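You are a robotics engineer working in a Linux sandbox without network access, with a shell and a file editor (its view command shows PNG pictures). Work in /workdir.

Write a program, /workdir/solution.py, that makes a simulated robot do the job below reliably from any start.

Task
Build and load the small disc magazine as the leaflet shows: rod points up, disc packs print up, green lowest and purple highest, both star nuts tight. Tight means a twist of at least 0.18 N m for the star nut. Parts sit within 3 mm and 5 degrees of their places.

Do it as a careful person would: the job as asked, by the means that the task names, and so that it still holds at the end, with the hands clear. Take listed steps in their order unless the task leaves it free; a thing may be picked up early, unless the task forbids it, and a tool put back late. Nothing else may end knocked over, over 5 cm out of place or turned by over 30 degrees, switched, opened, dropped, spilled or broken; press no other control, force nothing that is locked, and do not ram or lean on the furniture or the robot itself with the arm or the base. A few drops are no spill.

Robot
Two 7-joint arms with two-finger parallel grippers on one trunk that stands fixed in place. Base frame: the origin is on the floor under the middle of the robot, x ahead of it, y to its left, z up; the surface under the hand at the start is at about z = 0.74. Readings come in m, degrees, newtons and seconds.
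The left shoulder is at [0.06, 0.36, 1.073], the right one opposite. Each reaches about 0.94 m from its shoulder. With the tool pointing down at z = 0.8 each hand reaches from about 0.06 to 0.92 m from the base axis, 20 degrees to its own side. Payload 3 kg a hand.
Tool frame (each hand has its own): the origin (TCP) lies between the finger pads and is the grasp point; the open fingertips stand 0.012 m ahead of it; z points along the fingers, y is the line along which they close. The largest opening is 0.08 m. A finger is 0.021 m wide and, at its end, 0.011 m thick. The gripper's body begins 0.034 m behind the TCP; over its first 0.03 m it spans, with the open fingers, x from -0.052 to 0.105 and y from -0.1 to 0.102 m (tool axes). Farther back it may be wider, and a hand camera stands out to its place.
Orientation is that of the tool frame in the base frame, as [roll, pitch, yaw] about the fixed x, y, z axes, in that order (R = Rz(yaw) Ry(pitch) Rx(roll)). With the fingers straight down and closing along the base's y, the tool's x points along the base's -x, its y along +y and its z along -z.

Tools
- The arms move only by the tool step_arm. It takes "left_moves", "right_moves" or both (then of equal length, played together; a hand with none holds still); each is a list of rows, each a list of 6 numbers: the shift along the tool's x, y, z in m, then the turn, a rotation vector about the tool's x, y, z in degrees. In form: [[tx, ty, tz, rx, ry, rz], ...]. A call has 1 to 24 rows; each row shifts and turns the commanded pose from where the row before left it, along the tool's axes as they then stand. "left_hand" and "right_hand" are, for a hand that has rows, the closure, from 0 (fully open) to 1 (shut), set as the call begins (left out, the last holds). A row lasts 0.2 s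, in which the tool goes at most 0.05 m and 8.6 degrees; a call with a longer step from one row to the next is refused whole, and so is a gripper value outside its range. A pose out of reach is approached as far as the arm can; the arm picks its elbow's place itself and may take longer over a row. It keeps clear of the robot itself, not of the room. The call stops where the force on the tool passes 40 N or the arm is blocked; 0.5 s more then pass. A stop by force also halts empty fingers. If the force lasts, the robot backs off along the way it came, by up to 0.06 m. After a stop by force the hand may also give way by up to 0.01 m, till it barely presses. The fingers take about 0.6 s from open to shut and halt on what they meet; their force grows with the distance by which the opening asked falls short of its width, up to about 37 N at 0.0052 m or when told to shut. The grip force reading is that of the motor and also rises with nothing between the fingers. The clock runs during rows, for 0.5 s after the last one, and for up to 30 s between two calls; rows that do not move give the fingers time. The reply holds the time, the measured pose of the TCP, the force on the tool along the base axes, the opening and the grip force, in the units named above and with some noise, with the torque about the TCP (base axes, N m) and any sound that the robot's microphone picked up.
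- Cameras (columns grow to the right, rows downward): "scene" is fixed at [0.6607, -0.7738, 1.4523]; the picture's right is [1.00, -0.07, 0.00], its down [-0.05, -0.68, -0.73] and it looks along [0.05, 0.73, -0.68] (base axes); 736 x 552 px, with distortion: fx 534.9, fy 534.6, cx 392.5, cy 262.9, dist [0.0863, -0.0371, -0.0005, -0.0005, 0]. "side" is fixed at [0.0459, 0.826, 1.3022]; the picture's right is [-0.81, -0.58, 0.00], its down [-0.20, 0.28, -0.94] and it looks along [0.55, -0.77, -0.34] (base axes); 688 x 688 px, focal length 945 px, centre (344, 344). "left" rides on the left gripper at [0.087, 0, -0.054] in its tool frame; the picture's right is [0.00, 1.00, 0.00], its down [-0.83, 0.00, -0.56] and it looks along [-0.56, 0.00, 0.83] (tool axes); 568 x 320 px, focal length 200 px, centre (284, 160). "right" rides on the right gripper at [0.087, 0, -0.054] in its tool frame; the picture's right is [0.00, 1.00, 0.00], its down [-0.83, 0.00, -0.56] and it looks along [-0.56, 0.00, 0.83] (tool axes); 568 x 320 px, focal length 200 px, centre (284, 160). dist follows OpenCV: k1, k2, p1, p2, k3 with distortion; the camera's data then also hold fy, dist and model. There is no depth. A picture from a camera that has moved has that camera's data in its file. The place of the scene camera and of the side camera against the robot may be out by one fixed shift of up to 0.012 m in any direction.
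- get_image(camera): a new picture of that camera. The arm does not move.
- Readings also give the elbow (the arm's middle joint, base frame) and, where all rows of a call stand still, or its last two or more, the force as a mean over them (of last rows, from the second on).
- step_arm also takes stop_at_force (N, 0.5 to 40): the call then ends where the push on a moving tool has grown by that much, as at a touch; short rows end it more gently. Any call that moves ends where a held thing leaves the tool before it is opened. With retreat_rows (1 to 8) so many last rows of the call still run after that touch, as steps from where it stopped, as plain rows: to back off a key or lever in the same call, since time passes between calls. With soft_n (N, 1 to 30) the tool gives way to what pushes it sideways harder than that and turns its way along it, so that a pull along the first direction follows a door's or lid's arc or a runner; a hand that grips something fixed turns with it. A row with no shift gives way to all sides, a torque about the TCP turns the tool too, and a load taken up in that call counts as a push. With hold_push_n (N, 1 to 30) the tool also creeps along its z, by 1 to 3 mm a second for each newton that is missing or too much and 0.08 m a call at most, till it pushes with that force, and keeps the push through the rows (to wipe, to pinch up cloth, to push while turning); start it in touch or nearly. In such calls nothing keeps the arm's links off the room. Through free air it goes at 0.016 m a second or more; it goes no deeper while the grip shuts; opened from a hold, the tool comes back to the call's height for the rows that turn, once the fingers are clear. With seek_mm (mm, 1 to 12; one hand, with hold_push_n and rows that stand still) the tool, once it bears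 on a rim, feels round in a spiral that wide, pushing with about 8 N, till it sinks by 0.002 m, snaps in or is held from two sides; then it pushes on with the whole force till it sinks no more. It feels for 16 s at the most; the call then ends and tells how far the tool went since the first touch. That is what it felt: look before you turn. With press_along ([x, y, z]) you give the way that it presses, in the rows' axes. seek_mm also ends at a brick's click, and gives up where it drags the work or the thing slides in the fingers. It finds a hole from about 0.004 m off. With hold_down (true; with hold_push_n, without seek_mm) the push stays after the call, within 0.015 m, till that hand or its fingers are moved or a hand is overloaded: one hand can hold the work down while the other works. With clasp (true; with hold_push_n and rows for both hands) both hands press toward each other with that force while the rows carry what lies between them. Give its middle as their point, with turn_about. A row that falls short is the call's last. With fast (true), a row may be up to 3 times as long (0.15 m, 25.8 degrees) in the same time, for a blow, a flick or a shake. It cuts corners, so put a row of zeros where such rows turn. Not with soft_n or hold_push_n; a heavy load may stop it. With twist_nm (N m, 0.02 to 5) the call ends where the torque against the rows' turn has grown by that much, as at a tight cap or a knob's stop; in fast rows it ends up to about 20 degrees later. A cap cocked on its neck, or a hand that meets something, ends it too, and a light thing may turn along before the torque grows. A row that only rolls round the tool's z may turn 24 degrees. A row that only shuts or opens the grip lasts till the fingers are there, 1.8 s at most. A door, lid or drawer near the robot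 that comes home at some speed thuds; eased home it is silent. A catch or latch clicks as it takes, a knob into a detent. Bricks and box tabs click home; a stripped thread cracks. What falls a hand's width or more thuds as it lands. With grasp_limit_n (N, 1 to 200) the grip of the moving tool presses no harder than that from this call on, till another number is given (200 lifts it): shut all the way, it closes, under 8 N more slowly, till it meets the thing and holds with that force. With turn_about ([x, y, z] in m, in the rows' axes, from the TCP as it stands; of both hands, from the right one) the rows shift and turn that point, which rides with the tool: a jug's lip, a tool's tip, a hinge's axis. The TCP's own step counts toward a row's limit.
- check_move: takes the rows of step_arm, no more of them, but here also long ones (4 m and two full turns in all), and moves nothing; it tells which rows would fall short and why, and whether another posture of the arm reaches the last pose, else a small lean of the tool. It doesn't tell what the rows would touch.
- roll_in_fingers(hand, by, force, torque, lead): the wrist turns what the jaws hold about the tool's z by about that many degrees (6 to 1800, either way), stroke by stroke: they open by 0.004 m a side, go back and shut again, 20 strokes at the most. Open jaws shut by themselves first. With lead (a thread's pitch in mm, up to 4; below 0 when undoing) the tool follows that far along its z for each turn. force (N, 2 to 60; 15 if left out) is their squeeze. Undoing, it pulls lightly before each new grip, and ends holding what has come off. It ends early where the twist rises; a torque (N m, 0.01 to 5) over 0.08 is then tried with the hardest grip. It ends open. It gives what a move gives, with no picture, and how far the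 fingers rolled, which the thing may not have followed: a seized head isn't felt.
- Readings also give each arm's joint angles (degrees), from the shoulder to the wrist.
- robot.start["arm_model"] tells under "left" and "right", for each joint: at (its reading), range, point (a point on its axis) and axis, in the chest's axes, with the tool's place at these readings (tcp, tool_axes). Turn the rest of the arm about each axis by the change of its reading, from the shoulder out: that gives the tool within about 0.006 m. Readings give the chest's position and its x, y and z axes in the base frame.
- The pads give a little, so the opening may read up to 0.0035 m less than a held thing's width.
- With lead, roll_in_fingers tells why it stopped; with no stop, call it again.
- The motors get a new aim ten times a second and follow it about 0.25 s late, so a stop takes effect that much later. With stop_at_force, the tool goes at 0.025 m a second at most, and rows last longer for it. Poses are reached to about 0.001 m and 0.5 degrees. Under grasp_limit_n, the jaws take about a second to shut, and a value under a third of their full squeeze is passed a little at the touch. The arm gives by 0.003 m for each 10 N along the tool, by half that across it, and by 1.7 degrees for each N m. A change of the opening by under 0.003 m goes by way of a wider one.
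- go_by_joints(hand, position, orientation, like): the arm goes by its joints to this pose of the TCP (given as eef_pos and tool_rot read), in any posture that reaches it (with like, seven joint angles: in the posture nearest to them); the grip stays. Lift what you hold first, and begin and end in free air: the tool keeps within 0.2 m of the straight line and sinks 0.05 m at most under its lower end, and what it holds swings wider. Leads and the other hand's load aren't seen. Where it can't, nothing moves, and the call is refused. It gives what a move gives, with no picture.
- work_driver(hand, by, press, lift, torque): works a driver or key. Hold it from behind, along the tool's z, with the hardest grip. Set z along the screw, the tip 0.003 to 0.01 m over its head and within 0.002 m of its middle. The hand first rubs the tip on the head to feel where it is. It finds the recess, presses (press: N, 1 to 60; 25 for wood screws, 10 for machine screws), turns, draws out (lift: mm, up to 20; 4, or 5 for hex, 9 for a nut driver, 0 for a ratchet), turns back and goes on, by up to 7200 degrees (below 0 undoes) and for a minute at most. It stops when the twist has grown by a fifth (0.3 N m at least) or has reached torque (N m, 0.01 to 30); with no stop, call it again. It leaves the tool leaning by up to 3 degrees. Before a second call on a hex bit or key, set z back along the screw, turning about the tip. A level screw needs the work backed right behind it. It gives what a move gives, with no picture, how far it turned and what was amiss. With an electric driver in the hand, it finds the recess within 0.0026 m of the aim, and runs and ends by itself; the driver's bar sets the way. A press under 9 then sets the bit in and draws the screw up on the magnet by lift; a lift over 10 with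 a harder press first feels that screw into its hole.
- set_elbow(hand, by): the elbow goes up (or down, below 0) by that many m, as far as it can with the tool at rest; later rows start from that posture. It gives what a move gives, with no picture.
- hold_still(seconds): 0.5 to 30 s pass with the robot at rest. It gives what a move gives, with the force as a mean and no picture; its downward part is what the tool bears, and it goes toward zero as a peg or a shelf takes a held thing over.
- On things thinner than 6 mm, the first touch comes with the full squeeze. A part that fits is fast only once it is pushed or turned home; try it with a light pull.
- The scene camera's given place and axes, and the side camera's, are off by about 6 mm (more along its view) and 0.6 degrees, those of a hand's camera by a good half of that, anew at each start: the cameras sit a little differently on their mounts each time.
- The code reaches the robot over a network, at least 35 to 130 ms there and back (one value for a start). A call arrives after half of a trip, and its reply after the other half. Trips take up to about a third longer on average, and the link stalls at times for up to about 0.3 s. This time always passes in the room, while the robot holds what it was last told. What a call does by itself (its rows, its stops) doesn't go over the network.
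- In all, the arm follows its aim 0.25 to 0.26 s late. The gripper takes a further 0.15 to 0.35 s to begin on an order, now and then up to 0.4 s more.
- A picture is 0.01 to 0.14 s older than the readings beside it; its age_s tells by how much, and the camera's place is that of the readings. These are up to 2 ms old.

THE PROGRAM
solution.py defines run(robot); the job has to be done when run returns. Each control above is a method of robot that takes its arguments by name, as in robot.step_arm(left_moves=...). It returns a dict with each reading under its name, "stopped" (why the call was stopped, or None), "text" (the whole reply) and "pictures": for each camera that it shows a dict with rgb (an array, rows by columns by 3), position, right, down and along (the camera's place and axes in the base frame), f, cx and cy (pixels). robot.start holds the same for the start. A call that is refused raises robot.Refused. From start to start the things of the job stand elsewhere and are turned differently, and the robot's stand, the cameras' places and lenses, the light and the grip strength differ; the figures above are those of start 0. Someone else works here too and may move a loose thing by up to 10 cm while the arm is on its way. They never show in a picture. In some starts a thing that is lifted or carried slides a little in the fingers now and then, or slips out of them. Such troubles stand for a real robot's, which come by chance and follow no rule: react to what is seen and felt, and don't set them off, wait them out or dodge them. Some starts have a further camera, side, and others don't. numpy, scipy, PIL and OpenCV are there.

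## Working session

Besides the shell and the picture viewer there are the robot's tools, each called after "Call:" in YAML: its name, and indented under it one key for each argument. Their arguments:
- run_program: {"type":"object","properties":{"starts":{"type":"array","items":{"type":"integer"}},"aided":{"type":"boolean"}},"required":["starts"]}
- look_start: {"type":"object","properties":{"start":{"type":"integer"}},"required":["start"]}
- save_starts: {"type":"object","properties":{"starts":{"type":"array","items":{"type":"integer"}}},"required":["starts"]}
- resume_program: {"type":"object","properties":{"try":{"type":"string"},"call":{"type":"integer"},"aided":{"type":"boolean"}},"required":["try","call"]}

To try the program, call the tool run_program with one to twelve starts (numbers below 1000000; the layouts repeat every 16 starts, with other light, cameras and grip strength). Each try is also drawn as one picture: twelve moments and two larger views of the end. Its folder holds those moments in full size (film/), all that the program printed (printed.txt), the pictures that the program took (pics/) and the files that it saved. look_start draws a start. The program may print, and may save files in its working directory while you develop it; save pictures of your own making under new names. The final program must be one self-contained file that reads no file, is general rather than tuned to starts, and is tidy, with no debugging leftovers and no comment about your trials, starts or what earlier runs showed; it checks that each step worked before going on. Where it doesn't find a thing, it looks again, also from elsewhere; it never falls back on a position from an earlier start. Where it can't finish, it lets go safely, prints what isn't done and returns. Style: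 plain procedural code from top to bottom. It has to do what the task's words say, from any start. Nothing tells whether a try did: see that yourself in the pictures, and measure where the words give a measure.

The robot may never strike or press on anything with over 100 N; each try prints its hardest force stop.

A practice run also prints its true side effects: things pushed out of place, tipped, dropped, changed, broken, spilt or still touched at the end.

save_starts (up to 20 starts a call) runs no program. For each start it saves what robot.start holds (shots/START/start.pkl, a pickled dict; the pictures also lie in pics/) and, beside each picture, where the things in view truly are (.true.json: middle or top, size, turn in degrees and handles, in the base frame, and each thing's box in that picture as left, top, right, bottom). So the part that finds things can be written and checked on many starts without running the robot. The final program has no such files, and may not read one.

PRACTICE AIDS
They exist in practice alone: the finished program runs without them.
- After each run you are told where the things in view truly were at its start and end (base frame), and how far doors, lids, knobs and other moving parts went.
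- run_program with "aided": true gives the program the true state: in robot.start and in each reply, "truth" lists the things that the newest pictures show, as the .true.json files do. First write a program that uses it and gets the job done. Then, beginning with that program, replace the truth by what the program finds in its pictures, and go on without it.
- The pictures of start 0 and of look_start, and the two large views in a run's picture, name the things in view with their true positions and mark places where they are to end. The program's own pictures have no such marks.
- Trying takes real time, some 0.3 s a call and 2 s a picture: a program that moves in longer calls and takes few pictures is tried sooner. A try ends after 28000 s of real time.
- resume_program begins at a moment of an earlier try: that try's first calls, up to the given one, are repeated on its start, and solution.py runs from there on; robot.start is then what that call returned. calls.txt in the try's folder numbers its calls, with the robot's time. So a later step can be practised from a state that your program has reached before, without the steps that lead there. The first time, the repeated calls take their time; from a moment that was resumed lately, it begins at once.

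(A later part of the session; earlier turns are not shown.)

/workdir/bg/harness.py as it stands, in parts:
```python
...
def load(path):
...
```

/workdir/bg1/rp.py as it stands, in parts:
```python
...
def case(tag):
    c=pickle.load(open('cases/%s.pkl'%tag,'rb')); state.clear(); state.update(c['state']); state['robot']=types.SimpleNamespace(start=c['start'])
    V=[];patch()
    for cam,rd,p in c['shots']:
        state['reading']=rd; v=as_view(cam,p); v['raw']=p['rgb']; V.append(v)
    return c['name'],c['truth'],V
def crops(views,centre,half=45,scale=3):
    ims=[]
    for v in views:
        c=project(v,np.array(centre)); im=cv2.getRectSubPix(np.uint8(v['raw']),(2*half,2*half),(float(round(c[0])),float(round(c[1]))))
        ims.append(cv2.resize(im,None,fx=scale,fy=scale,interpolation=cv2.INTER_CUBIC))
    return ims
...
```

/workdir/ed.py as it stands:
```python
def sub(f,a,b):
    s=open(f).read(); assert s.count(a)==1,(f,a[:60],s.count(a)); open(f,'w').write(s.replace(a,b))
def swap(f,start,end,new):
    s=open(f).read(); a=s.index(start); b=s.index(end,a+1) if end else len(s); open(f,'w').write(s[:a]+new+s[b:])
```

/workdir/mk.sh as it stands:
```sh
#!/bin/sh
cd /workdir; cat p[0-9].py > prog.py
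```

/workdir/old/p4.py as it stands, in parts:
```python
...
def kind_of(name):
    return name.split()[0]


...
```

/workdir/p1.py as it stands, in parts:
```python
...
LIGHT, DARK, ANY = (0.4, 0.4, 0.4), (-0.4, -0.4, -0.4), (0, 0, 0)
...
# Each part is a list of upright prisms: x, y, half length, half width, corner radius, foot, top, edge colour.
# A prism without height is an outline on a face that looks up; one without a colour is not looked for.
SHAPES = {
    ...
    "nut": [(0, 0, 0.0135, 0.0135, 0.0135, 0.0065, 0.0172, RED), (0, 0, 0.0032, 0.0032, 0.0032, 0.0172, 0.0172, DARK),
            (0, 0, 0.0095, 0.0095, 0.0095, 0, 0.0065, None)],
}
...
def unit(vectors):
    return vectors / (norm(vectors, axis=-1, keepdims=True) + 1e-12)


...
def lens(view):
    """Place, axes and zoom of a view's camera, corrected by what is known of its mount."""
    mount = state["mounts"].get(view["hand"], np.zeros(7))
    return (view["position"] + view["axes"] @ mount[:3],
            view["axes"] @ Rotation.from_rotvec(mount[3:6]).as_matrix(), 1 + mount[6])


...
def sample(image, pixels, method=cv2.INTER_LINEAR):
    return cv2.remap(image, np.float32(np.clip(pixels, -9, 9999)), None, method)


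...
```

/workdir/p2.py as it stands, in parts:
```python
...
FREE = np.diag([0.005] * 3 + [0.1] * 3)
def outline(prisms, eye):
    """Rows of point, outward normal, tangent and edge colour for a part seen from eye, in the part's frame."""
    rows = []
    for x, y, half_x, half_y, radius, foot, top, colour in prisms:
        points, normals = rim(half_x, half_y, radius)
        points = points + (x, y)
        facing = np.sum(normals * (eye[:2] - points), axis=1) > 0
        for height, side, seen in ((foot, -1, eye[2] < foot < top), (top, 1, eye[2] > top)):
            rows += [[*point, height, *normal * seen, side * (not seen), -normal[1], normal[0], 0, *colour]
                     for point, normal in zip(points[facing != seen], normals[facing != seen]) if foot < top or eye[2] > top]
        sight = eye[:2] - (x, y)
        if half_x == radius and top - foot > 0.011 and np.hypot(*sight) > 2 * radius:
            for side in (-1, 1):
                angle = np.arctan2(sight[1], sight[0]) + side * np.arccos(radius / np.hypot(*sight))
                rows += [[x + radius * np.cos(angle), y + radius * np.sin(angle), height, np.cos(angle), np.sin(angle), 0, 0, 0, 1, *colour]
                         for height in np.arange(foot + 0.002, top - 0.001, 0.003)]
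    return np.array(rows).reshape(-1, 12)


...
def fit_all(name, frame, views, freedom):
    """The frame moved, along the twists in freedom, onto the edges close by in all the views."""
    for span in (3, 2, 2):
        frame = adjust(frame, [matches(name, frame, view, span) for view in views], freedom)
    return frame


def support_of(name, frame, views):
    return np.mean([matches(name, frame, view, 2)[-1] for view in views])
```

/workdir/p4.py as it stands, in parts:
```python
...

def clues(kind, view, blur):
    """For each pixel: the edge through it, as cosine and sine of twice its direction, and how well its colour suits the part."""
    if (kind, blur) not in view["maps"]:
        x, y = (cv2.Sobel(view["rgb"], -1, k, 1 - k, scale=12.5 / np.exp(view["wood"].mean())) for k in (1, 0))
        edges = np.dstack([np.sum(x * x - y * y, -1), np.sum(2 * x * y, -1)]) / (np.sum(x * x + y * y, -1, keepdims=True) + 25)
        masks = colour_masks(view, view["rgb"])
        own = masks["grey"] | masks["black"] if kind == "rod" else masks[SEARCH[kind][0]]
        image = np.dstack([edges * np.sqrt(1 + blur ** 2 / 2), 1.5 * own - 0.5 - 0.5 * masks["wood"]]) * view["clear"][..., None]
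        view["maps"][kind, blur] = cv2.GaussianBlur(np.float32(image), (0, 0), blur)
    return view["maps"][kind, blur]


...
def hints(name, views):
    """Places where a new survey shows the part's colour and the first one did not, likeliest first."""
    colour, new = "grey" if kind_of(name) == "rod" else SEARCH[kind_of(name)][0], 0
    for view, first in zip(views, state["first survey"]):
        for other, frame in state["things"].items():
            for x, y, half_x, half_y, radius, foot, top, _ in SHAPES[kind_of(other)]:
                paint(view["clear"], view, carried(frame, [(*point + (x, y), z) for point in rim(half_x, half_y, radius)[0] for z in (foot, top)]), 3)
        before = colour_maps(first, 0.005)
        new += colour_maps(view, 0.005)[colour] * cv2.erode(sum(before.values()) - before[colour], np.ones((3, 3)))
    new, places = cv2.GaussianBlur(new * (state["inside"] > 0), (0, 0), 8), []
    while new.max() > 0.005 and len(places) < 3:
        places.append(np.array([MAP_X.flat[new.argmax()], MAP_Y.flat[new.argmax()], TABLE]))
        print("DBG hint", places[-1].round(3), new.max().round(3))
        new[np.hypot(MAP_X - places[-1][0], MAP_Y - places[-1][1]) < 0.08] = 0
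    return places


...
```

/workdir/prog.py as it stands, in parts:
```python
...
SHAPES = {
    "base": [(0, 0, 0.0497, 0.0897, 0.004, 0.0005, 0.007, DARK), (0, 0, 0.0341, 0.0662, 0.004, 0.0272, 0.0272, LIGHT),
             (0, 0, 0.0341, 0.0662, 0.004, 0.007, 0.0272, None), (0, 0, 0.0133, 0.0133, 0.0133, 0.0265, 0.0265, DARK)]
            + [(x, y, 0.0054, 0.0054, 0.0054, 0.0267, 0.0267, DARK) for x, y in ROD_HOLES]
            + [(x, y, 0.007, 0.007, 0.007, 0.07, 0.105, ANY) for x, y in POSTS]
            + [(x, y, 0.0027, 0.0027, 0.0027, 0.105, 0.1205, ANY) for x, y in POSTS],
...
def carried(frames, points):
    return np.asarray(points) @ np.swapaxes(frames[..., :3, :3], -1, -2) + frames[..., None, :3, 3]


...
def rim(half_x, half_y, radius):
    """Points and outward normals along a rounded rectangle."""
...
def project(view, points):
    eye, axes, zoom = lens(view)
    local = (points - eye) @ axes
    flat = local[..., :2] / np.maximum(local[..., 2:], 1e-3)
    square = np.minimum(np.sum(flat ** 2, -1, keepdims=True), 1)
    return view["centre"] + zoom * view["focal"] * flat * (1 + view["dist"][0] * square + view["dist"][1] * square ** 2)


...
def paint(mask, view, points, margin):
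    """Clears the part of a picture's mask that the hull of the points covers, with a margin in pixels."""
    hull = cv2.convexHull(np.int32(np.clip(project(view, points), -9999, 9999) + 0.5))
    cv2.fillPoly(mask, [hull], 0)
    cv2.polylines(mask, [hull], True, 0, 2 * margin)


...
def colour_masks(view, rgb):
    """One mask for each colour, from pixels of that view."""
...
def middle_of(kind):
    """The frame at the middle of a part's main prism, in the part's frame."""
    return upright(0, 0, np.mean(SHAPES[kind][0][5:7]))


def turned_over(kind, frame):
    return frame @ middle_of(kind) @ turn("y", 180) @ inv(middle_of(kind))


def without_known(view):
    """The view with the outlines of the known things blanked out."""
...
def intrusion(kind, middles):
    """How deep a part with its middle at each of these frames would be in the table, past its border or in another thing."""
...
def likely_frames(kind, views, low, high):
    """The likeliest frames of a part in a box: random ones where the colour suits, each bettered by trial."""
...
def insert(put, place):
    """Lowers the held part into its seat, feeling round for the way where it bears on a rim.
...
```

Call:
run_program:
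  starts: [163,164,165,166,167,168]
  aided: true

```text
start 163: the program ran to its end; ended at 845 s after 364 calls; force stops 0; side effects: none; picture: runs/034_start163/film.png
truly, at the start (base frame, m): lift cylinder middle [0.666, 0.201, 0.764], turned -70.0 degrees; lift plate middle [0.615, -0.084, 0.747], turned 40.0 degrees; guide rod middle [0.78, 0.278, 0.801], turned -64.0 degrees; guide rod middle [0.8, 0.236, 0.801], turned -64.0 degrees; guide rod middle [0.82, 0.195, 0.801], turned -64.0 degrees; guide rod middle [0.84, 0.153, 0.801], turned -64.0 degrees; fine disc pack middle [0.628, -0.198, 0.747], turned -172.0 degrees; medium disc pack middle [0.735, -0.328, 0.747], turned -122.0 degrees; coarse disc pack middle [0.849, -0.463, 0.747], turned 134.0 degrees; ring plate middle [0.864, -0.126, 0.745], turned -2.0 degrees; star nut middle [0.772, -0.235, 0.749], turned 44.0 degrees; star nut middle [0.59, -0.396, 0.749], turned -123.0 degrees; rod block middle [0.81, 0.215, 0.754], turned -64.0 degrees
truly, at the end (base frame, m): lift cylinder middle [0.666, 0.201, 0.764], turned -70.0 degrees; lift plate middle [0.615, -0.084, 0.747], turned 40.0 degrees; guide rod middle [0.78, 0.278, 0.801], turned -64.0 degrees; guide rod middle [0.8, 0.236, 0.801], turned -64.0 degrees; guide rod middle [0.82, 0.195, 0.801], turned -64.0 degrees; guide rod middle [0.84, 0.153, 0.801], turned -64.0 degrees; fine disc pack middle [0.628, -0.198, 0.747], turned -172.0 degrees; medium disc pack middle [0.735, -0.328, 0.747], turned -122.0 degrees; coarse disc pack middle [0.849, -0.463, 0.747], turned 134.0 degrees; ring plate middle [0.864, -0.126, 0.745], turned -2.0 degrees; star nut middle [0.616, -0.314, 0.749], turned -51.0 degrees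; star nut middle [0.615, 0.12, 0.749], turned 90.0 degrees
WRONG nut 1 30 [{'centre': [0.684, 0.072, 0.753], 'yaw': -68.0, 'tilt': 160, 'foot_top_z': [0.738, 0.768]}]
remedy []
The nut 2 is not seen where it should be.
found nut 2 0 0
found nut 2 90 90
remedy ['handover']
found nut 1 93 90
remedy ['handover']
found nut 2 90 90
remedy ['handover']

start 164: the program ran to its end; ended at 74 s after 36 calls; force stops 0; side effects: none; picture: runs/034_start164/film.png
truly, at the start (base frame, m): lift cylinder middle [0.599, -0.017, 0.764], turned 139.0 degrees; lift plate middle [0.805, 0.005, 0.747], turned 128.0 degrees; guide rod middle [0.702, 0.355, 0.801], turned -82.0 degrees; guide rod middle [0.709, 0.309, 0.801], turned -82.0 degrees; guide rod middle [0.716, 0.264, 0.801], turned -82.0 degrees; guide rod middle [0.722, 0.218, 0.801], turned -82.0 degrees; fine disc pack middle [0.648, -0.104, 0.747], turned 100.0 degrees; medium disc pack middle [0.654, 0.125, 0.747], turned 71.0 degrees; coarse disc pack middle [0.627, -0.232, 0.747], turned -11.0 degrees; ring plate middle [0.806, -0.177, 0.745], turned 101.0 degrees; star nut middle [0.9, 0.094, 0.749], turned 54.0 degrees; star nut middle [0.797, 0.079, 0.749], turned -143.0 degrees; rod block middle [0.712, 0.286, 0.754], turned -82.0 degrees
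truly, at the end (base frame, m): lift cylinder middle [0.599, -0.017, 0.764], turned 139.0 degrees; lift plate middle [0.805, 0.005, 0.747], turned 128.0 degrees; guide rod middle [0.702, 0.355, 0.801], turned -82.0 degrees; guide rod middle [0.709, 0.309, 0.801], turned -82.0 degrees; guide rod middle [0.716, 0.264, 0.801], turned -82.0 degrees; guide rod middle [0.722, 0.218, 0.801], turned -82.0 degrees; fine disc pack middle [0.648, -0.104, 0.747], turned 100.0 degrees; medium disc pack middle [0.654, 0.125, 0.747], turned 71.0 degrees; coarse disc pack middle [0.627, -0.232, 0.747], turned -11.0 degrees; ring plate middle [0.806, -0.177, 0.745], turned 101.0 degrees; star nut middle [0.9, 0.094, 0.749], turned 54.0 degrees; star nut middle [0.797, 0.079, 0.749], turned -143.0 degrees; rod block middle [0.712, 0.286, 0.754], turned -82.0 degrees
LOST nut 1 no drop plan
LOST nut 2 no drop plan
LOST nut 1 no drop plan
LOST nut 2 no drop plan

start 165: the program ran to its end; ended at 799 s after 344 calls; force stops 0; side effects: none; picture: runs/034_start165/film.png
truly, at the start (base frame, m): lift cylinder middle [0.569, 0.0, 0.764], turned -112.0 degrees; lift plate middle [0.676, 0.235, 0.747], turned 7.0 degrees; guide rod middle [0.885, 0.366, 0.801], turned -120.0 degrees; guide rod middle [0.863, 0.326, 0.801], turned -120.0 degrees; guide rod middle [0.84, 0.287, 0.801], turned -120.0 degrees; guide rod middle [0.817, 0.247, 0.801], turned -120.0 degrees; fine disc pack middle [0.592, -0.268, 0.747], turned 141.0 degrees; medium disc pack middle [0.562, 0.188, 0.747], turned 134.0 degrees; coarse disc pack middle [0.823, -0.063, 0.747], turned 98.0 degrees; ring plate middle [0.652, -0.033, 0.745], turned 103.0 degrees; star nut middle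 [0.618, 0.111, 0.749], turned -114.0 degrees; star nut middle [0.795, -0.158, 0.749], turned -108.0 degrees
truly, at the end (base frame, m): lift cylinder middle [0.569, 0.0, 0.764], turned -112.0 degrees; lift plate middle [0.676, 0.235, 0.747], turned 7.0 degrees; guide rod middle [0.885, 0.366, 0.801], turned -120.0 degrees; guide rod middle [0.863, 0.326, 0.801], turned -120.0 degrees; guide rod middle [0.84, 0.287, 0.801], turned -120.0 degrees; guide rod middle [0.817, 0.247, 0.801], turned -120.0 degrees; fine disc pack middle [0.592, -0.268, 0.747], turned 141.0 degrees; medium disc pack middle [0.562, 0.188, 0.747], turned 134.0 degrees; coarse disc pack middle [0.823, -0.063, 0.747], turned 98.0 degrees; ring plate middle [0.652, -0.033, 0.745], turned 103.0 degrees; star nut middle [0.614, 0.33, 0.749], turned -5.0 degrees; star nut middle [0.69, -0.33, 0.749], turned -108.0 degrees; rod block middle [0.851, 0.306, 0.754], turned -120.0 degrees
found nut 1 49 49
remedy []
WRONG nut 2 0 [{'centre': [0.749, -0.046, 0.749], 'yaw': 154.0, 'tilt': 180, 'foot_top_z': [0.74, 0.758]}]
remedy ['handover']
The fingers met something on their way to the nut 2.
remedy ['handover']
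WRONG nut 1 11 [{'centre': [0.812, -0.139, 0.749], 'yaw': -64.0, 'tilt': 180, 'foot_top_z': [0.74, 0.758]}]
remedy ['handover']
found nut 2 49 49
remedy []

start 166: the program ran to its end; ended at 901 s after 387 calls; force stops 0; side effects: none; picture: runs/034_start166/film.png
truly, at the start (base frame, m): lift cylinder middle [0.764, 0.231, 0.764], turned 173.0 degrees; lift plate middle [0.717, 0.138, 0.747], turned 137.0 degrees; guide rod middle [0.855, 0.226, 0.801], turned -97.0 degrees; guide rod middle [0.85, 0.18, 0.801], turned -97.0 degrees; guide rod middle [0.845, 0.135, 0.801], turned -97.0 degrees; guide rod middle [0.84, 0.089, 0.801], turned -97.0 degrees; fine disc pack middle [0.738, -0.33, 0.747], turned 120.0 degrees; medium disc pack middle [0.664, -0.306, 0.747], turned -90.0 degrees; coarse disc pack middle [0.722, -0.422, 0.747], turned 60.0 degrees; ring plate middle [0.654, -0.138, 0.745], turned -64.0 degrees; star nut middle [0.811, -0.142, 0.749], turned -73.0 degrees; star nut middle [0.752, -0.166, 0.749], turned 88.0 degrees; vane block middle [0.635, 0.94, 0.75], turned -90.0 degrees
truly, at the end (base frame, m): lift cylinder middle [0.764, 0.231, 0.764], turned 173.0 degrees; lift plate middle [0.717, 0.138, 0.747], turned 137.0 degrees; guide rod middle [0.855, 0.226, 0.801], turned -97.0 degrees; guide rod middle [0.85, 0.18, 0.801], turned -97.0 degrees; guide rod middle [0.845, 0.135, 0.801], turned -97.0 degrees; guide rod middle [0.84, 0.089, 0.801], turned -97.0 degrees; fine disc pack middle [0.738, -0.33, 0.747], turned 120.0 degrees; medium disc pack middle [0.664, -0.306, 0.747], turned -90.0 degrees; coarse disc pack middle [0.722, -0.422, 0.747], turned 60.0 degrees; ring plate middle [0.654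, -0.138, 0.745], turned -64.0 degrees; star nut middle [0.616, 0.165, 0.749], turned -76.0 degrees; star nut middle [0.615, 0.316, 0.749], turned 152.0 degrees; rod block middle [0.847, 0.157, 0.754], turned -97.0 degrees
The nut 1 slipped out of the fingers.
WRONG nut 1 0 [{'centre': [0.764, -0.173, 0.749], 'yaw': -176.0, 'tilt': 180, 'foot_top_z': [0.74, 0.758]}]
remedy ['handover']
found nut 1 90 90
remedy ['handover']
found nut 2 90 90
remedy ['handover']
found nut 1 50 49
remedy []
WRONG nut 2 0 [{'centre': [0.592, 0.229, 0.749], 'yaw': -164.0, 'tilt': 180, 'foot_top_z': [0.74, 0.758]}]
remedy ['handover']

start 167: the program ran to its end; ended at 733 s after 293 calls; force stops 0; side effects: none; picture: runs/034_start167/film.png
truly, at the start (base frame, m): lift cylinder middle [0.798, -0.074, 0.764], turned -152.0 degrees; lift plate middle [0.718, 0.069, 0.747], turned -56.0 degrees; guide rod middle [0.84, 0.168, 0.801], turned -97.0 degrees; guide rod middle [0.834, 0.123, 0.801], turned -97.0 degrees; guide rod middle [0.828, 0.077, 0.801], turned -97.0 degrees; guide rod middle [0.822, 0.031, 0.801], turned -97.0 degrees; fine disc pack middle [0.634, -0.084, 0.747], turned 1.0 degrees; medium disc pack middle [0.839, -0.342, 0.747], turned -14.0 degrees; coarse disc pack middle [0.612, -0.314, 0.747], turned 24.0 degrees; ring plate middle [0.671, -0.539, 0.745], turned 139.0 degrees; star nut middle [0.693, -0.346, 0.749], turned 53.0 degrees; star nut middle [0.791, -0.415, 0.749], turned 50.0 degrees; vane block middle [0.635, 0.84, 0.75], turned -90.0 degrees; end plate middle [0.735, 0.88, 0.748], turned -87.0 degrees
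truly, at the end (base frame, m): lift cylinder middle [0.798, -0.074, 0.764], turned -152.0 degrees; lift plate middle [0.607, 0.006, 0.747], turned 76.0 degrees; guide rod middle [0.84, 0.168, 0.801], turned -97.0 degrees; guide rod middle [0.834, 0.123, 0.801], turned -97.0 degrees; guide rod middle [0.828, 0.077, 0.801], turned -97.0 degrees; guide rod middle [0.822, 0.031, 0.801], turned -97.0 degrees; fine disc pack middle [0.634, -0.084, 0.747], turned 1.0 degrees; medium disc pack middle [0.839, -0.342, 0.747], turned -14.0 degrees; coarse disc pack middle [0.612, -0.314, 0.747], turned 24.0 degrees; ring plate middle [0.616, 0.24, 0.745], turned -61.0 degrees; star nut middle [0.693, -0.346, 0.749], turned 53.0 degrees; star nut middle [0.791, -0.415, 0.749], turned 50.0 degrees; rod block middle [0.831, 0.1, 0.754], turned -97.0 degrees
found plate 90 90
remedy ['handover']
found ring 0 0
WRONG plate 0 [{'centre': [0.607, 0.006, 0.747], 'yaw': 76.0, 'tilt': 180, 'foot_top_z': [0.74, 0.754]}]
found ring 90 90
remedy []
The ring slipped out of the fingers.
found ring 0 0

start 168: the program ran to its end; ended at 269 s after 115 calls; force stops 0; side effects: none; picture: runs/034_start168/film.png
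truly, at the start (base frame, m): lift cylinder middle [0.641, 0.148, 0.764], turned -149.0 degrees; lift plate middle [0.594, 0.229, 0.747], turned 129.0 degrees; guide rod middle [0.809, 0.264, 0.801], turned -59.0 degrees; guide rod middle [0.832, 0.225, 0.801], turned -59.0 degrees; guide rod middle [0.856, 0.185, 0.801], turned -59.0 degrees; guide rod middle [0.879, 0.146, 0.801], turned -59.0 degrees; fine disc pack middle [0.655, -0.04, 0.747], turned 138.0 degrees; medium disc pack middle [0.697, -0.312, 0.747], turned -30.0 degrees; coarse disc pack middle [0.887, -0.413, 0.747], turned 2.0 degrees; ring plate middle [0.83, -0.155, 0.745], turned 30.0 degrees; star nut middle [0.685, -0.136, 0.749], turned 36.0 degrees; star nut middle [0.852, 0.063, 0.749], turned -138.0 degrees; rod block middle [0.844, 0.205, 0.754], turned -59.0 degrees
truly, at the end (base frame, m): lift cylinder middle [0.641, 0.148, 0.764], turned -149.0 degrees; lift plate middle [0.606, -0.234, 0.747], turned 115.0 degrees; guide rod middle [0.809, 0.264, 0.801], turned -59.0 degrees; guide rod middle [0.832, 0.225, 0.801], turned -59.0 degrees; guide rod middle [0.856, 0.185, 0.801], turned -59.0 degrees; guide rod middle [0.879, 0.146, 0.801], turned -59.0 degrees; fine disc pack middle [0.655, -0.04, 0.747], turned 138.0 degrees; medium disc pack middle [0.697, -0.312, 0.747], turned -30.0 degrees; coarse disc pack middle [0.887, -0.413, 0.747], turned 2.0 degrees; ring plate middle [0.83, -0.155, 0.745], turned 30.0 degrees; star nut middle [0.685, -0.136, 0.749], turned 36.0 degrees; star nut middle [0.852, 0.063, 0.749], turned -138.0 degrees
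found plate 0 0
LOST ring no drop plan
found plate 0 0
LOST ring no drop plan
```

```bash
cd /workdir; python cases.py 034; cat > x.py <<'EOF'
from rp import *
import os
ims=[]
for f in sorted(os.listdir('cases')):
    if f.startswith('034_16') and int(f[4:7])>=167:
        name,T,V=case(f[:-4])
        if T:
            row=crops(V[:4],T['centre'],half=45,scale=2);im=np.hstack(row)[...,::-1].copy();cv2.putText(im,'%s %s %d'%(f,name,T['tilt']),(5,15),0,.5,(0,255,255));ims.append(im)
if len(ims)%2:ims.append(ims[0]*0)
cv2.imwrite('v/a.png',np.vstack([np.hstack(ims[i:i+2]) for i in range(0,len(ims),2)]))
EOF
python x.py
```

```text
034_start163 67 nut 1 {'centre': [0.684, 0.072, 0.753], 'yaw': -68.0, 'tilt': 160}
034_start163 79 nut 1 {'centre': [0.684, 0.072, 0.753], 'yaw': -68.0, 'tilt': 160}
034_start163 122 nut 2 {'centre': [0.691, -0.178, 0.749], 'yaw': 48.0, 'tilt': 0}
034_start163 134 nut 2 {'centre': [0.691, -0.178, 0.749], 'yaw': 48.0, 'tilt': 0}
034_start163 166 nut 2 {'centre': [0.615, 0.275, 0.755], 'yaw': 180.0, 'tilt': 90}
034_start163 245 nut 1 {'centre': [0.614, 0.13, 0.755], 'yaw': 0.0, 'tilt': 90}
034_start163 323 nut 2 {'centre': [0.614, 0.277, 0.755], 'yaw': -180.0, 'tilt': 90}
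034_start165 68 nut 1 {'centre': [0.687, -0.149, 0.753], 'yaw': -171.0, 'tilt': 49}
034_start165 80 nut 1 {'centre': [0.687, -0.149, 0.753], 'yaw': -171.0, 'tilt': 49}
034_start165 140 nut 2 {'centre': [0.749, -0.046, 0.749], 'yaw': 154.0, 'tilt': 180}
034_start165 153 nut 2 {'centre': [0.749, -0.046, 0.749], 'yaw': 154.0, 'tilt': 180}
034_start165 238 nut 1 {'centre': [0.812, -0.139, 0.749], 'yaw': -64.0, 'tilt': 180}
034_start165 250 nut 1 {'centre': [0.812, -0.139, 0.749], 'yaw': -64.0, 'tilt': 180}
034_start165 325 nut 2 {'centre': [0.74, -0.16, 0.753], 'yaw': -174.0, 'tilt': 49}
034_start166 63 nut 1 {'centre': [0.764, -0.173, 0.749], 'yaw': -176.0, 'tilt': 180}
034_start166 75 nut 1 {'centre': [0.764, -0.173, 0.749], 'yaw': -176.0, 'tilt': 180}
034_start166 142 nut 1 {'centre': [0.615, 0.175, 0.755], 'yaw': 0.0, 'tilt': 90}
034_start166 212 nut 2 {'centre': [0.621, 0.158, 0.755], 'yaw': -140.0, 'tilt': 90}
034_start166 283 nut 1 {'centre': [0.602, 0.188, 0.753], 'yaw': -166.0, 'tilt': 49}
034_start166 338 nut 2 {'centre': [0.592, 0.229, 0.749], 'yaw': -164.0, 'tilt': 180}
034_start166 350 nut 2 {'centre': [0.592, 0.229, 0.749], 'yaw': -164.0, 'tilt': 180}
034_start167 71 plate {'centre': [0.62, 0.036, 0.765], 'yaw': -40.0, 'tilt': 90}
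034_start167 93 plate {'centre': [0.62, 0.036, 0.765], 'yaw': -40.0, 'tilt': 90}
034_start167 107 plate {'centre': [0.62, 0.036, 0.765], 'yaw': -40.0, 'tilt': 90}
034_start167 120 plate {'centre': [0.62, 0.036, 0.765], 'yaw': -40.0, 'tilt': 90}
034_start167 187 ring None
034_start167 199 ring None
034_start167 231 plate {'centre': [0.607, 0.006, 0.747], 'yaw': 76.0, 'tilt': 180}
034_start167 263 ring {'centre': [0.646, 0.125, 0.806], 'yaw': 90.0, 'tilt': 90}
034_start167 293 ring {'centre': [0.616, 0.24, 0.745], 'yaw': -61.0, 'tilt': 0}
034_start168 68 plate {'centre': [0.607, -0.185, 0.747], 'yaw': 79.0, 'tilt': 0}
034_start168 82 plate {'centre': [0.607, -0.185, 0.747], 'yaw': 79.0, 'tilt': 0}
034_start168 115 plate {'centre': [0.606, -0.234, 0.747], 'yaw': 115.0, 'tilt': 0}
```

View /workdir/v/a.png

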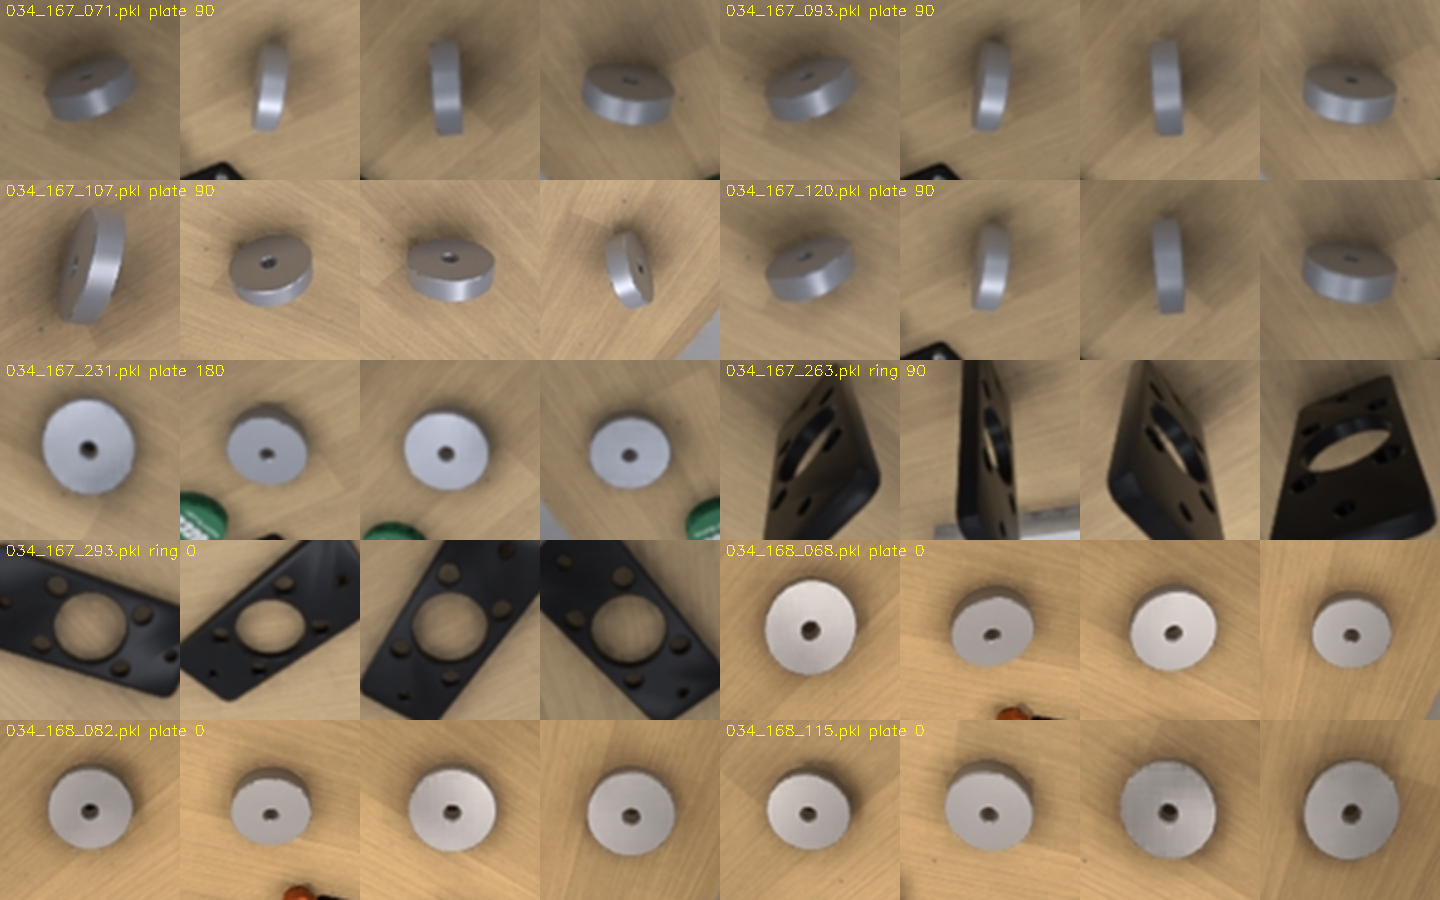

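```bash
cd /workdir; python cases.py 028 >/dev/null; python cases.py 027 > /dev/null;  python cases.py 026 > /dev/null; cat > /tmp/e.py <<'EOF'
import sys; sys.path.insert(0,'/workdir')
from ed import *
sub('p4.py','''def clues(kind, view, blur):''','''def blank_out(mask, view, name, frame, margin):
    """Clears the silhouette of a part in a picture's mask."""
    for x, y, half_x, half_y, radius, foot, top, _ in SHAPES[kind_of(name)]:
        paint(mask, view, carried(frame, [(*point + (x, y), z) for point in rim(half_x, half_y, radius)[0] for z in (foot, top)]), margin)


def clues(kind, view, blur):''')
sub('p4.py','''            for x, y, half_x, half_y, radius, foot, top, _ in SHAPES[kind_of(other)]:
                paint(view["clear"], view, carried(frame, [(*point + (x, y), z) for point in rim(half_x, half_y, radius)[0] for z in (foot, top)]), 3)
''','''            blank_out(view["clear"], view, other, frame, 3)
''')
EOF
python /tmp/e.py; ./mk.sh; cat > nutc.py <<'EOF'
from rp import *
import os
def nutcases():
    for f in sorted(os.listdir('cases')):
        d=pickle.load(open('cases/'+f,'rb'))
        if kind_of(d['name'])=='nut' and d['truth']:
            name,T,V=case(f[:-4]);c=np.array(T['centre'])
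            off=norm(np.mean([v['position'][:2] for v in V],0)-c[:2])
            if off<.09:yield f[:-4],name,T,V
EOF
cat > x.py <<'EOF'
from nutc import *
ims=[]
for tag,name,T,V in nutcases():
    c=np.array(T['centre']);row=[]
    for v in V[1:3]:
        p=project(v,c);m=colour_masks(v,v['rgb'])
        a=cv2.getRectSubPix(np.uint8(v['raw']),(44,44),(float(round(p[0])),float(round(p[1]))))[...,::-1]
        b=cv2.getRectSubPix(np.uint8(np.dstack([m['black']*255,m['red']*255,(m['orange']|m['red'])*255])),(44,44),(float(round(p[0])),float(round(p[1]))))
        row+=[a,b]
    im=cv2.resize(np.hstack(row),None,fx=2,fy=2,interpolation=cv2.INTER_NEAREST);cv2.putText(im,'%s %d'%(tag,T['tilt']),(2,10),0,.4,(0,255,255));ims.append(im)
print(len(ims))
while len(ims)%4:ims.append(ims[0]*0)
cv2.imwrite('v/a.png',np.vstack([np.hstack(ims[i:i+4]) for i in range(0,len(ims),4)]))
EOF
python x.py
```

```text
23
```

View /workdir/v/a.png

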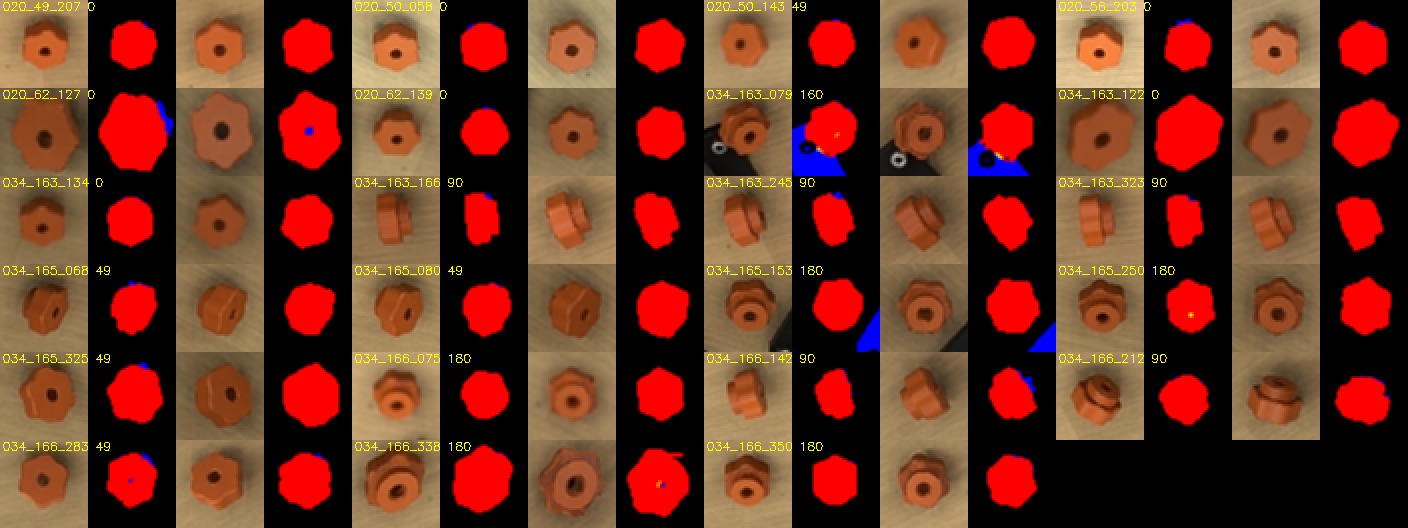

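```bash
cd /workdir; cat > x.py <<'EOF'
from nutc import *
import time
R={}
for tag,name,T,V in nutcases():
    c=np.array(T['centre']);V=[without_known(v) for v in V]
    R[tag]=likely_frames('nut',V,(*c[:2]-.09,TABLE),(*c[:2]+.13,TABLE+.14))
    print(tag,T['tilt'],[(round(float(np.degrees(np.arccos(abs(F[2,2]))))),round(1000*((F@middle_of('nut'))[2,3]-TABLE),1),round(1000*norm(((F@middle_of('nut'))[:3,3]-c)[:2]))) for F in R[tag]],flush=True)
pickle.dump(R,open('/tmp/roughs.pkl','wb'))
EOF
time python x.py | sed 's/np.float64//g'
```

```text
020_49_207 0 [(6, (11.3), 0), (10, (11.2), 0), (24, (12.1), 0)]
020_50_058 0 [(5, (11.3), 0), (13, (11.6), 0), (33, (11.3), 0), (20, (11.6), 0)]
020_50_143 49 [(39, (13.6), 2), (44, (13.3), 2), (31, (13.4), 2), (14, (12.6), 2)]
020_56_203 0 [(7, (11.3), 0), (11, (11.0), 1), (47, (11.8), 0), (24, (11.8), 0)]
020_62_127 0 [(6, (11.4), 1), (11, (11.4), 1), (32, (12.7), 1), (38, (12.7), 1)]
020_62_139 0 [(5, (10.7), 1), (44, (11.7), 1), (14, (12.2), 1)]
034_163_079 160 [(5, (10.2), 2), (42, (10.0), 2), (22, (10.4), 2), (22, (9.5), 2)]
034_163_122 0 [(2, (11.0), 1), (46, (11.4), 1), (20, (10.8), 1), (17, (11.7), 1)]
034_163_134 0 [(3, (11.1), 1), (45, (11.8), 1), (17, (10.7), 1), (18, (10.5), 1)]
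034_163_166 90 [(88, (13.1), 4), (67, (14.8), 2)]
034_163_245 90 [(71, (12.9), 2)]
034_163_323 90 [(68, (15.2), 2), (46, (14.1), 3), (23, (14.1), 2), (17, (13.7), 3)]
034_165_068 49 [(39, (11.8), 2), (30, (11.7), 2)]
034_165_080 49 [(34, (12.9), 2), (33, (13.3), 2), (22, (12.3), 2)]
034_165_153 180 [(60, (7.2), 1), (7, (5.8), 1), (10, (6.0), 1), (23, (6.2), 1)]
034_165_250 180 [(8, (6.2), 2), (59, (8.8), 1), (13, (6.0), 1), (41, (7.1), 1)]
034_165_325 49 [(32, (12.6), 2), (38, (12.5), 2), (18, (12.5), 1), (20, (12.1), 1)]
034_166_075 180 [(11, (6.5), 0), (58, (8.5), 1), (9, (6.2), 0), (39, (6.0), 0)]
034_166_142 90 [(68, (14.2), 0), (64, (13.2), 0), (32, (14.9), 1), (43, (13.7), 1)]
034_166_212 90 [(69, (16.7), 1)]
034_166_283 49 [(37, (12.9), 2), (9, (12.3), 1), (19, (11.9), 1)]
034_166_338 180 [(13, (6.1), 1), (8, (5.6), 0), (31, (6.0), 1)]
034_166_350 180 [(2, (5.3), 0), (22, (5.2), 0), (15, (5.7), 0), (39, (6.4), 0)]
real	6m8.342s
user	5m55.862s
sys	0m5.540s
```

```bash
cd /workdir; cat > /tmp/e.py <<'EOF'
import sys; sys.path.insert(0,'/workdir')
from ed import *
sub('p2.py','''((foot, -1, eye[2] < foot < top), (top, 1, eye[2] > top))''','''((foot, -1, eye[2] < foot), (top, 1, eye[2] > top))''')
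sub('p2.py','''if foot < top or eye[2] > top]''','''if foot < top or (eye[2] > top) == (top > 0)]''')
sub('p1.py','''            (0, 0, 0.0095, 0.0095, 0.0095, 0, 0.0065, None)],''','''            (0, 0, 0.0095, 0.0095, 0.0095, 0, 0.0065, None), (0, 0, 0.0032, 0.0032, 0.0032, 0, 0, DARK)],''')
sub('p1.py','''# A prism without height is an outline on a face that looks up; one without a colour is not looked for.''','''# A prism without height is an outline on a face that looks up, or on the underside; one without a colour is not looked for.''')
EOF
python /tmp/e.py; ./mk.sh; cat > x.py <<'EOF'
from nutc import *
R=pickle.load(open('/tmp/roughs.pkl','rb'))
def overlap(name,frame,views):
    out=[]
    for v in views:
        free=np.ones(v['clear'].shape,np.uint8);blank_out(free,v,name,frame,0)
        near=cv2.dilate(1-free,np.ones((11,11),np.uint8))*v['clear']>0
        own=colour_masks(v,v['rgb'][near])['orange'];inside=free[near]==0
        out.append((own&inside).sum()/max((own|inside).sum(),1))
    return np.mean(out)
def rough(frame,views):
    a,r=np.mgrid[0:6.28:0.2,.006:.0116:.0009];out=0
    for v in views:
        toward=unit(lens(v)[0]-frame[:3,3])@frame[:3,2]
        px=project(v,carried(frame,np.dstack([r*np.cos(a),r*np.sin(a),np.full_like(a,.0172 if toward>0 else .0065)])))
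        b=np.log(sample(v['rgb'],px).mean(-1)+8);s=np.mean(np.abs(b-np.median(b))>.1)
        out+=toward*(.15-s)*(abs(toward)>.5)
    return out/len(views)
tilt=lambda F:round(float(np.degrees(np.arccos(np.clip(F[2,2],-1,1)))))
for tag,name,T,V in nutcases():
    V=[without_known(v) for v in V];out=[]
    for F in R[tag]:
        for E in (F,turned_over('nut',F)):
            G=fit_all(name,E,V,FREE);G=fit_all(name,G,V,FREE)
            out.append((tilt(G),support_of(name,G,V),overlap(name,G,V),rough(G,V),intrusion('nut',G[None]@middle_of('nut'))[0]))
    print(tag,T['tilt'],' | '.join('%d s%.2f o%.2f e%.2f%s'%(t,s,o,e,' I' if i>.0005 else '') for t,s,o,e,i in sorted(out,key=lambda o:-o[1])[:5]),flush=True)
EOF
time python x.py
```

```text
020_49_207 0 2 s0.89 o0.90 e0.14 | 3 s0.88 o0.90 e0.14 | 1 s0.88 o0.90 e0.14 | 167 s0.55 o0.89 e-0.11 | 169 s0.52 o0.88 e-0.12
020_50_058 0 3 s0.94 o0.90 e0.14 | 2 s0.94 o0.90 e0.14 | 2 s0.94 o0.91 e0.14 | 3 s0.93 o0.91 e0.14 | 168 s0.58 o0.90 e-0.11
020_50_143 49 53 s0.95 o0.92 e0.10 | 52 s0.94 o0.91 e0.11 | 10 s0.71 o0.91 e-0.01 | 30 s0.68 o0.90 e-0.05 | 144 s0.63 o0.90 e-0.08
020_56_203 0 3 s0.91 o0.77 e0.13 | 4 s0.90 o0.77 e0.13 | 3 s0.90 o0.77 e0.13 | 58 s0.63 o0.76 e-0.13 | 168 s0.58 o0.76 e-0.10
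020_62_127 0 6 s0.86 o0.87 e0.14 | 5 s0.86 o0.88 e0.14 | 5 s0.85 o0.87 e0.14 | 45 s0.59 o0.85 e-0.04 | 177 s0.49 o0.87 e-0.14
020_62_139 0 1 s0.90 o0.88 e0.14 | 2 s0.89 o0.88 e0.13 | 58 s0.62 o0.87 e-0.09 | 169 s0.54 o0.88 e-0.12 | 163 s0.50 o0.84 e-0.09
034_163_079 160 161 s0.82 o0.89 e0.25 | 30 s0.82 o0.86 e-0.08 | 22 s0.76 o0.89 e-0.15 I | 27 s0.69 o0.90 e-0.31 I | 43 s0.68 o0.88 e-0.28
034_163_122 0 3 s0.82 o0.89 e0.12 | 3 s0.82 o0.89 e0.12 | 3 s0.81 o0.89 e0.12 | 58 s0.56 o0.88 e-0.11 | 168 s0.53 o0.87 e-0.08
034_163_134 0 1 s0.91 o0.89 e0.14 | 2 s0.90 o0.89 e0.14 | 2 s0.90 o0.89 e0.14 | 53 s0.63 o0.88 e-0.09 | 168 s0.55 o0.89 e-0.12
034_163_166 90 90 s0.81 o0.89 e0.00 | 89 s0.80 o0.89 e0.00 | 95 s0.52 o0.58 e0.00 | 74 s0.46 o0.76 e-0.10
034_163_245 90 93 s0.76 o0.88 e0.00 | 74 s0.45 o0.77 e-0.15
034_163_323 90 91 s0.79 o0.90 e0.00 | 158 s0.50 o0.76 e0.23 | 155 s0.48 o0.74 e0.20 | 73 s0.46 o0.76 e-0.09 | 22 s0.44 o0.76 e-0.19
034_165_068 49 49 s0.84 o0.92 e0.03 | 49 s0.83 o0.93 e0.03 | 149 s0.54 o0.84 e-0.00 | 148 s0.54 o0.84 e0.00
034_165_080 49 49 s0.90 o0.92 e0.07 | 49 s0.89 o0.92 e0.07 | 21 s0.67 o0.89 e-0.08 | 149 s0.63 o0.86 e0.05 | 148 s0.62 o0.86 e0.05
034_165_153 180 13 s0.77 o0.83 e-0.10 | 12 s0.75 o0.83 e-0.10 | 12 s0.75 o0.83 e-0.10 | 175 s0.74 o0.86 e0.22 | 176 s0.74 o0.86 e0.22
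034_165_250 180 12 s0.80 o0.83 e-0.10 I | 177 s0.79 o0.86 e0.22 | 12 s0.78 o0.83 e-0.10 | 176 s0.77 o0.86 e0.23 | 50 s0.68 o0.85 e-0.34 I
034_165_325 49 49 s0.93 o0.93 e0.09 | 49 s0.93 o0.93 e0.09 | 49 s0.92 o0.93 e0.09 | 15 s0.67 o0.90 e-0.03 | 148 s0.64 o0.90 e-0.07
034_166_075 180 14 s0.80 o0.82 e-0.03 | 14 s0.78 o0.82 e-0.03 | 178 s0.74 o0.85 e0.17 | 177 s0.72 o0.85 e0.17 | 49 s0.68 o0.84 e-0.28 I
034_166_142 90 35 s0.56 o0.75 e-0.46 | 59 s0.53 o0.76 e-0.33 | 135 s0.48 o0.75 e0.38 | 153 s0.46 o0.74 e0.45 | 44 s0.46 o0.74 e-0.40
034_166_212 90 93 s0.83 o0.89 e0.05 | 80 s0.57 o0.74 e-0.17
034_166_283 49 50 s0.92 o0.91 e0.11 | 50 s0.91 o0.92 e0.11 | 14 s0.71 o0.92 e-0.07 | 147 s0.65 o0.90 e-0.03 | 167 s0.55 o0.90 e0.07
034_166_338 180 178 s0.82 o0.88 e0.29 | 178 s0.81 o0.89 e0.30 | 11 s0.76 o0.84 e-0.14 I | 10 s0.74 o0.84 e-0.13 I | 16 s0.70 o0.88 e-0.27 I
034_166_350 180 11 s0.79 o0.85 e-0.11 I | 12 s0.78 o0.84 e-0.08 | 11 s0.77 o0.84 e-0.09 I | 176 s0.75 o0.87 e0.28 | 176 s0.74 o0.88 e0.26
real	3m0.276s
user	2m51.526s
sys	0m5.642s
```

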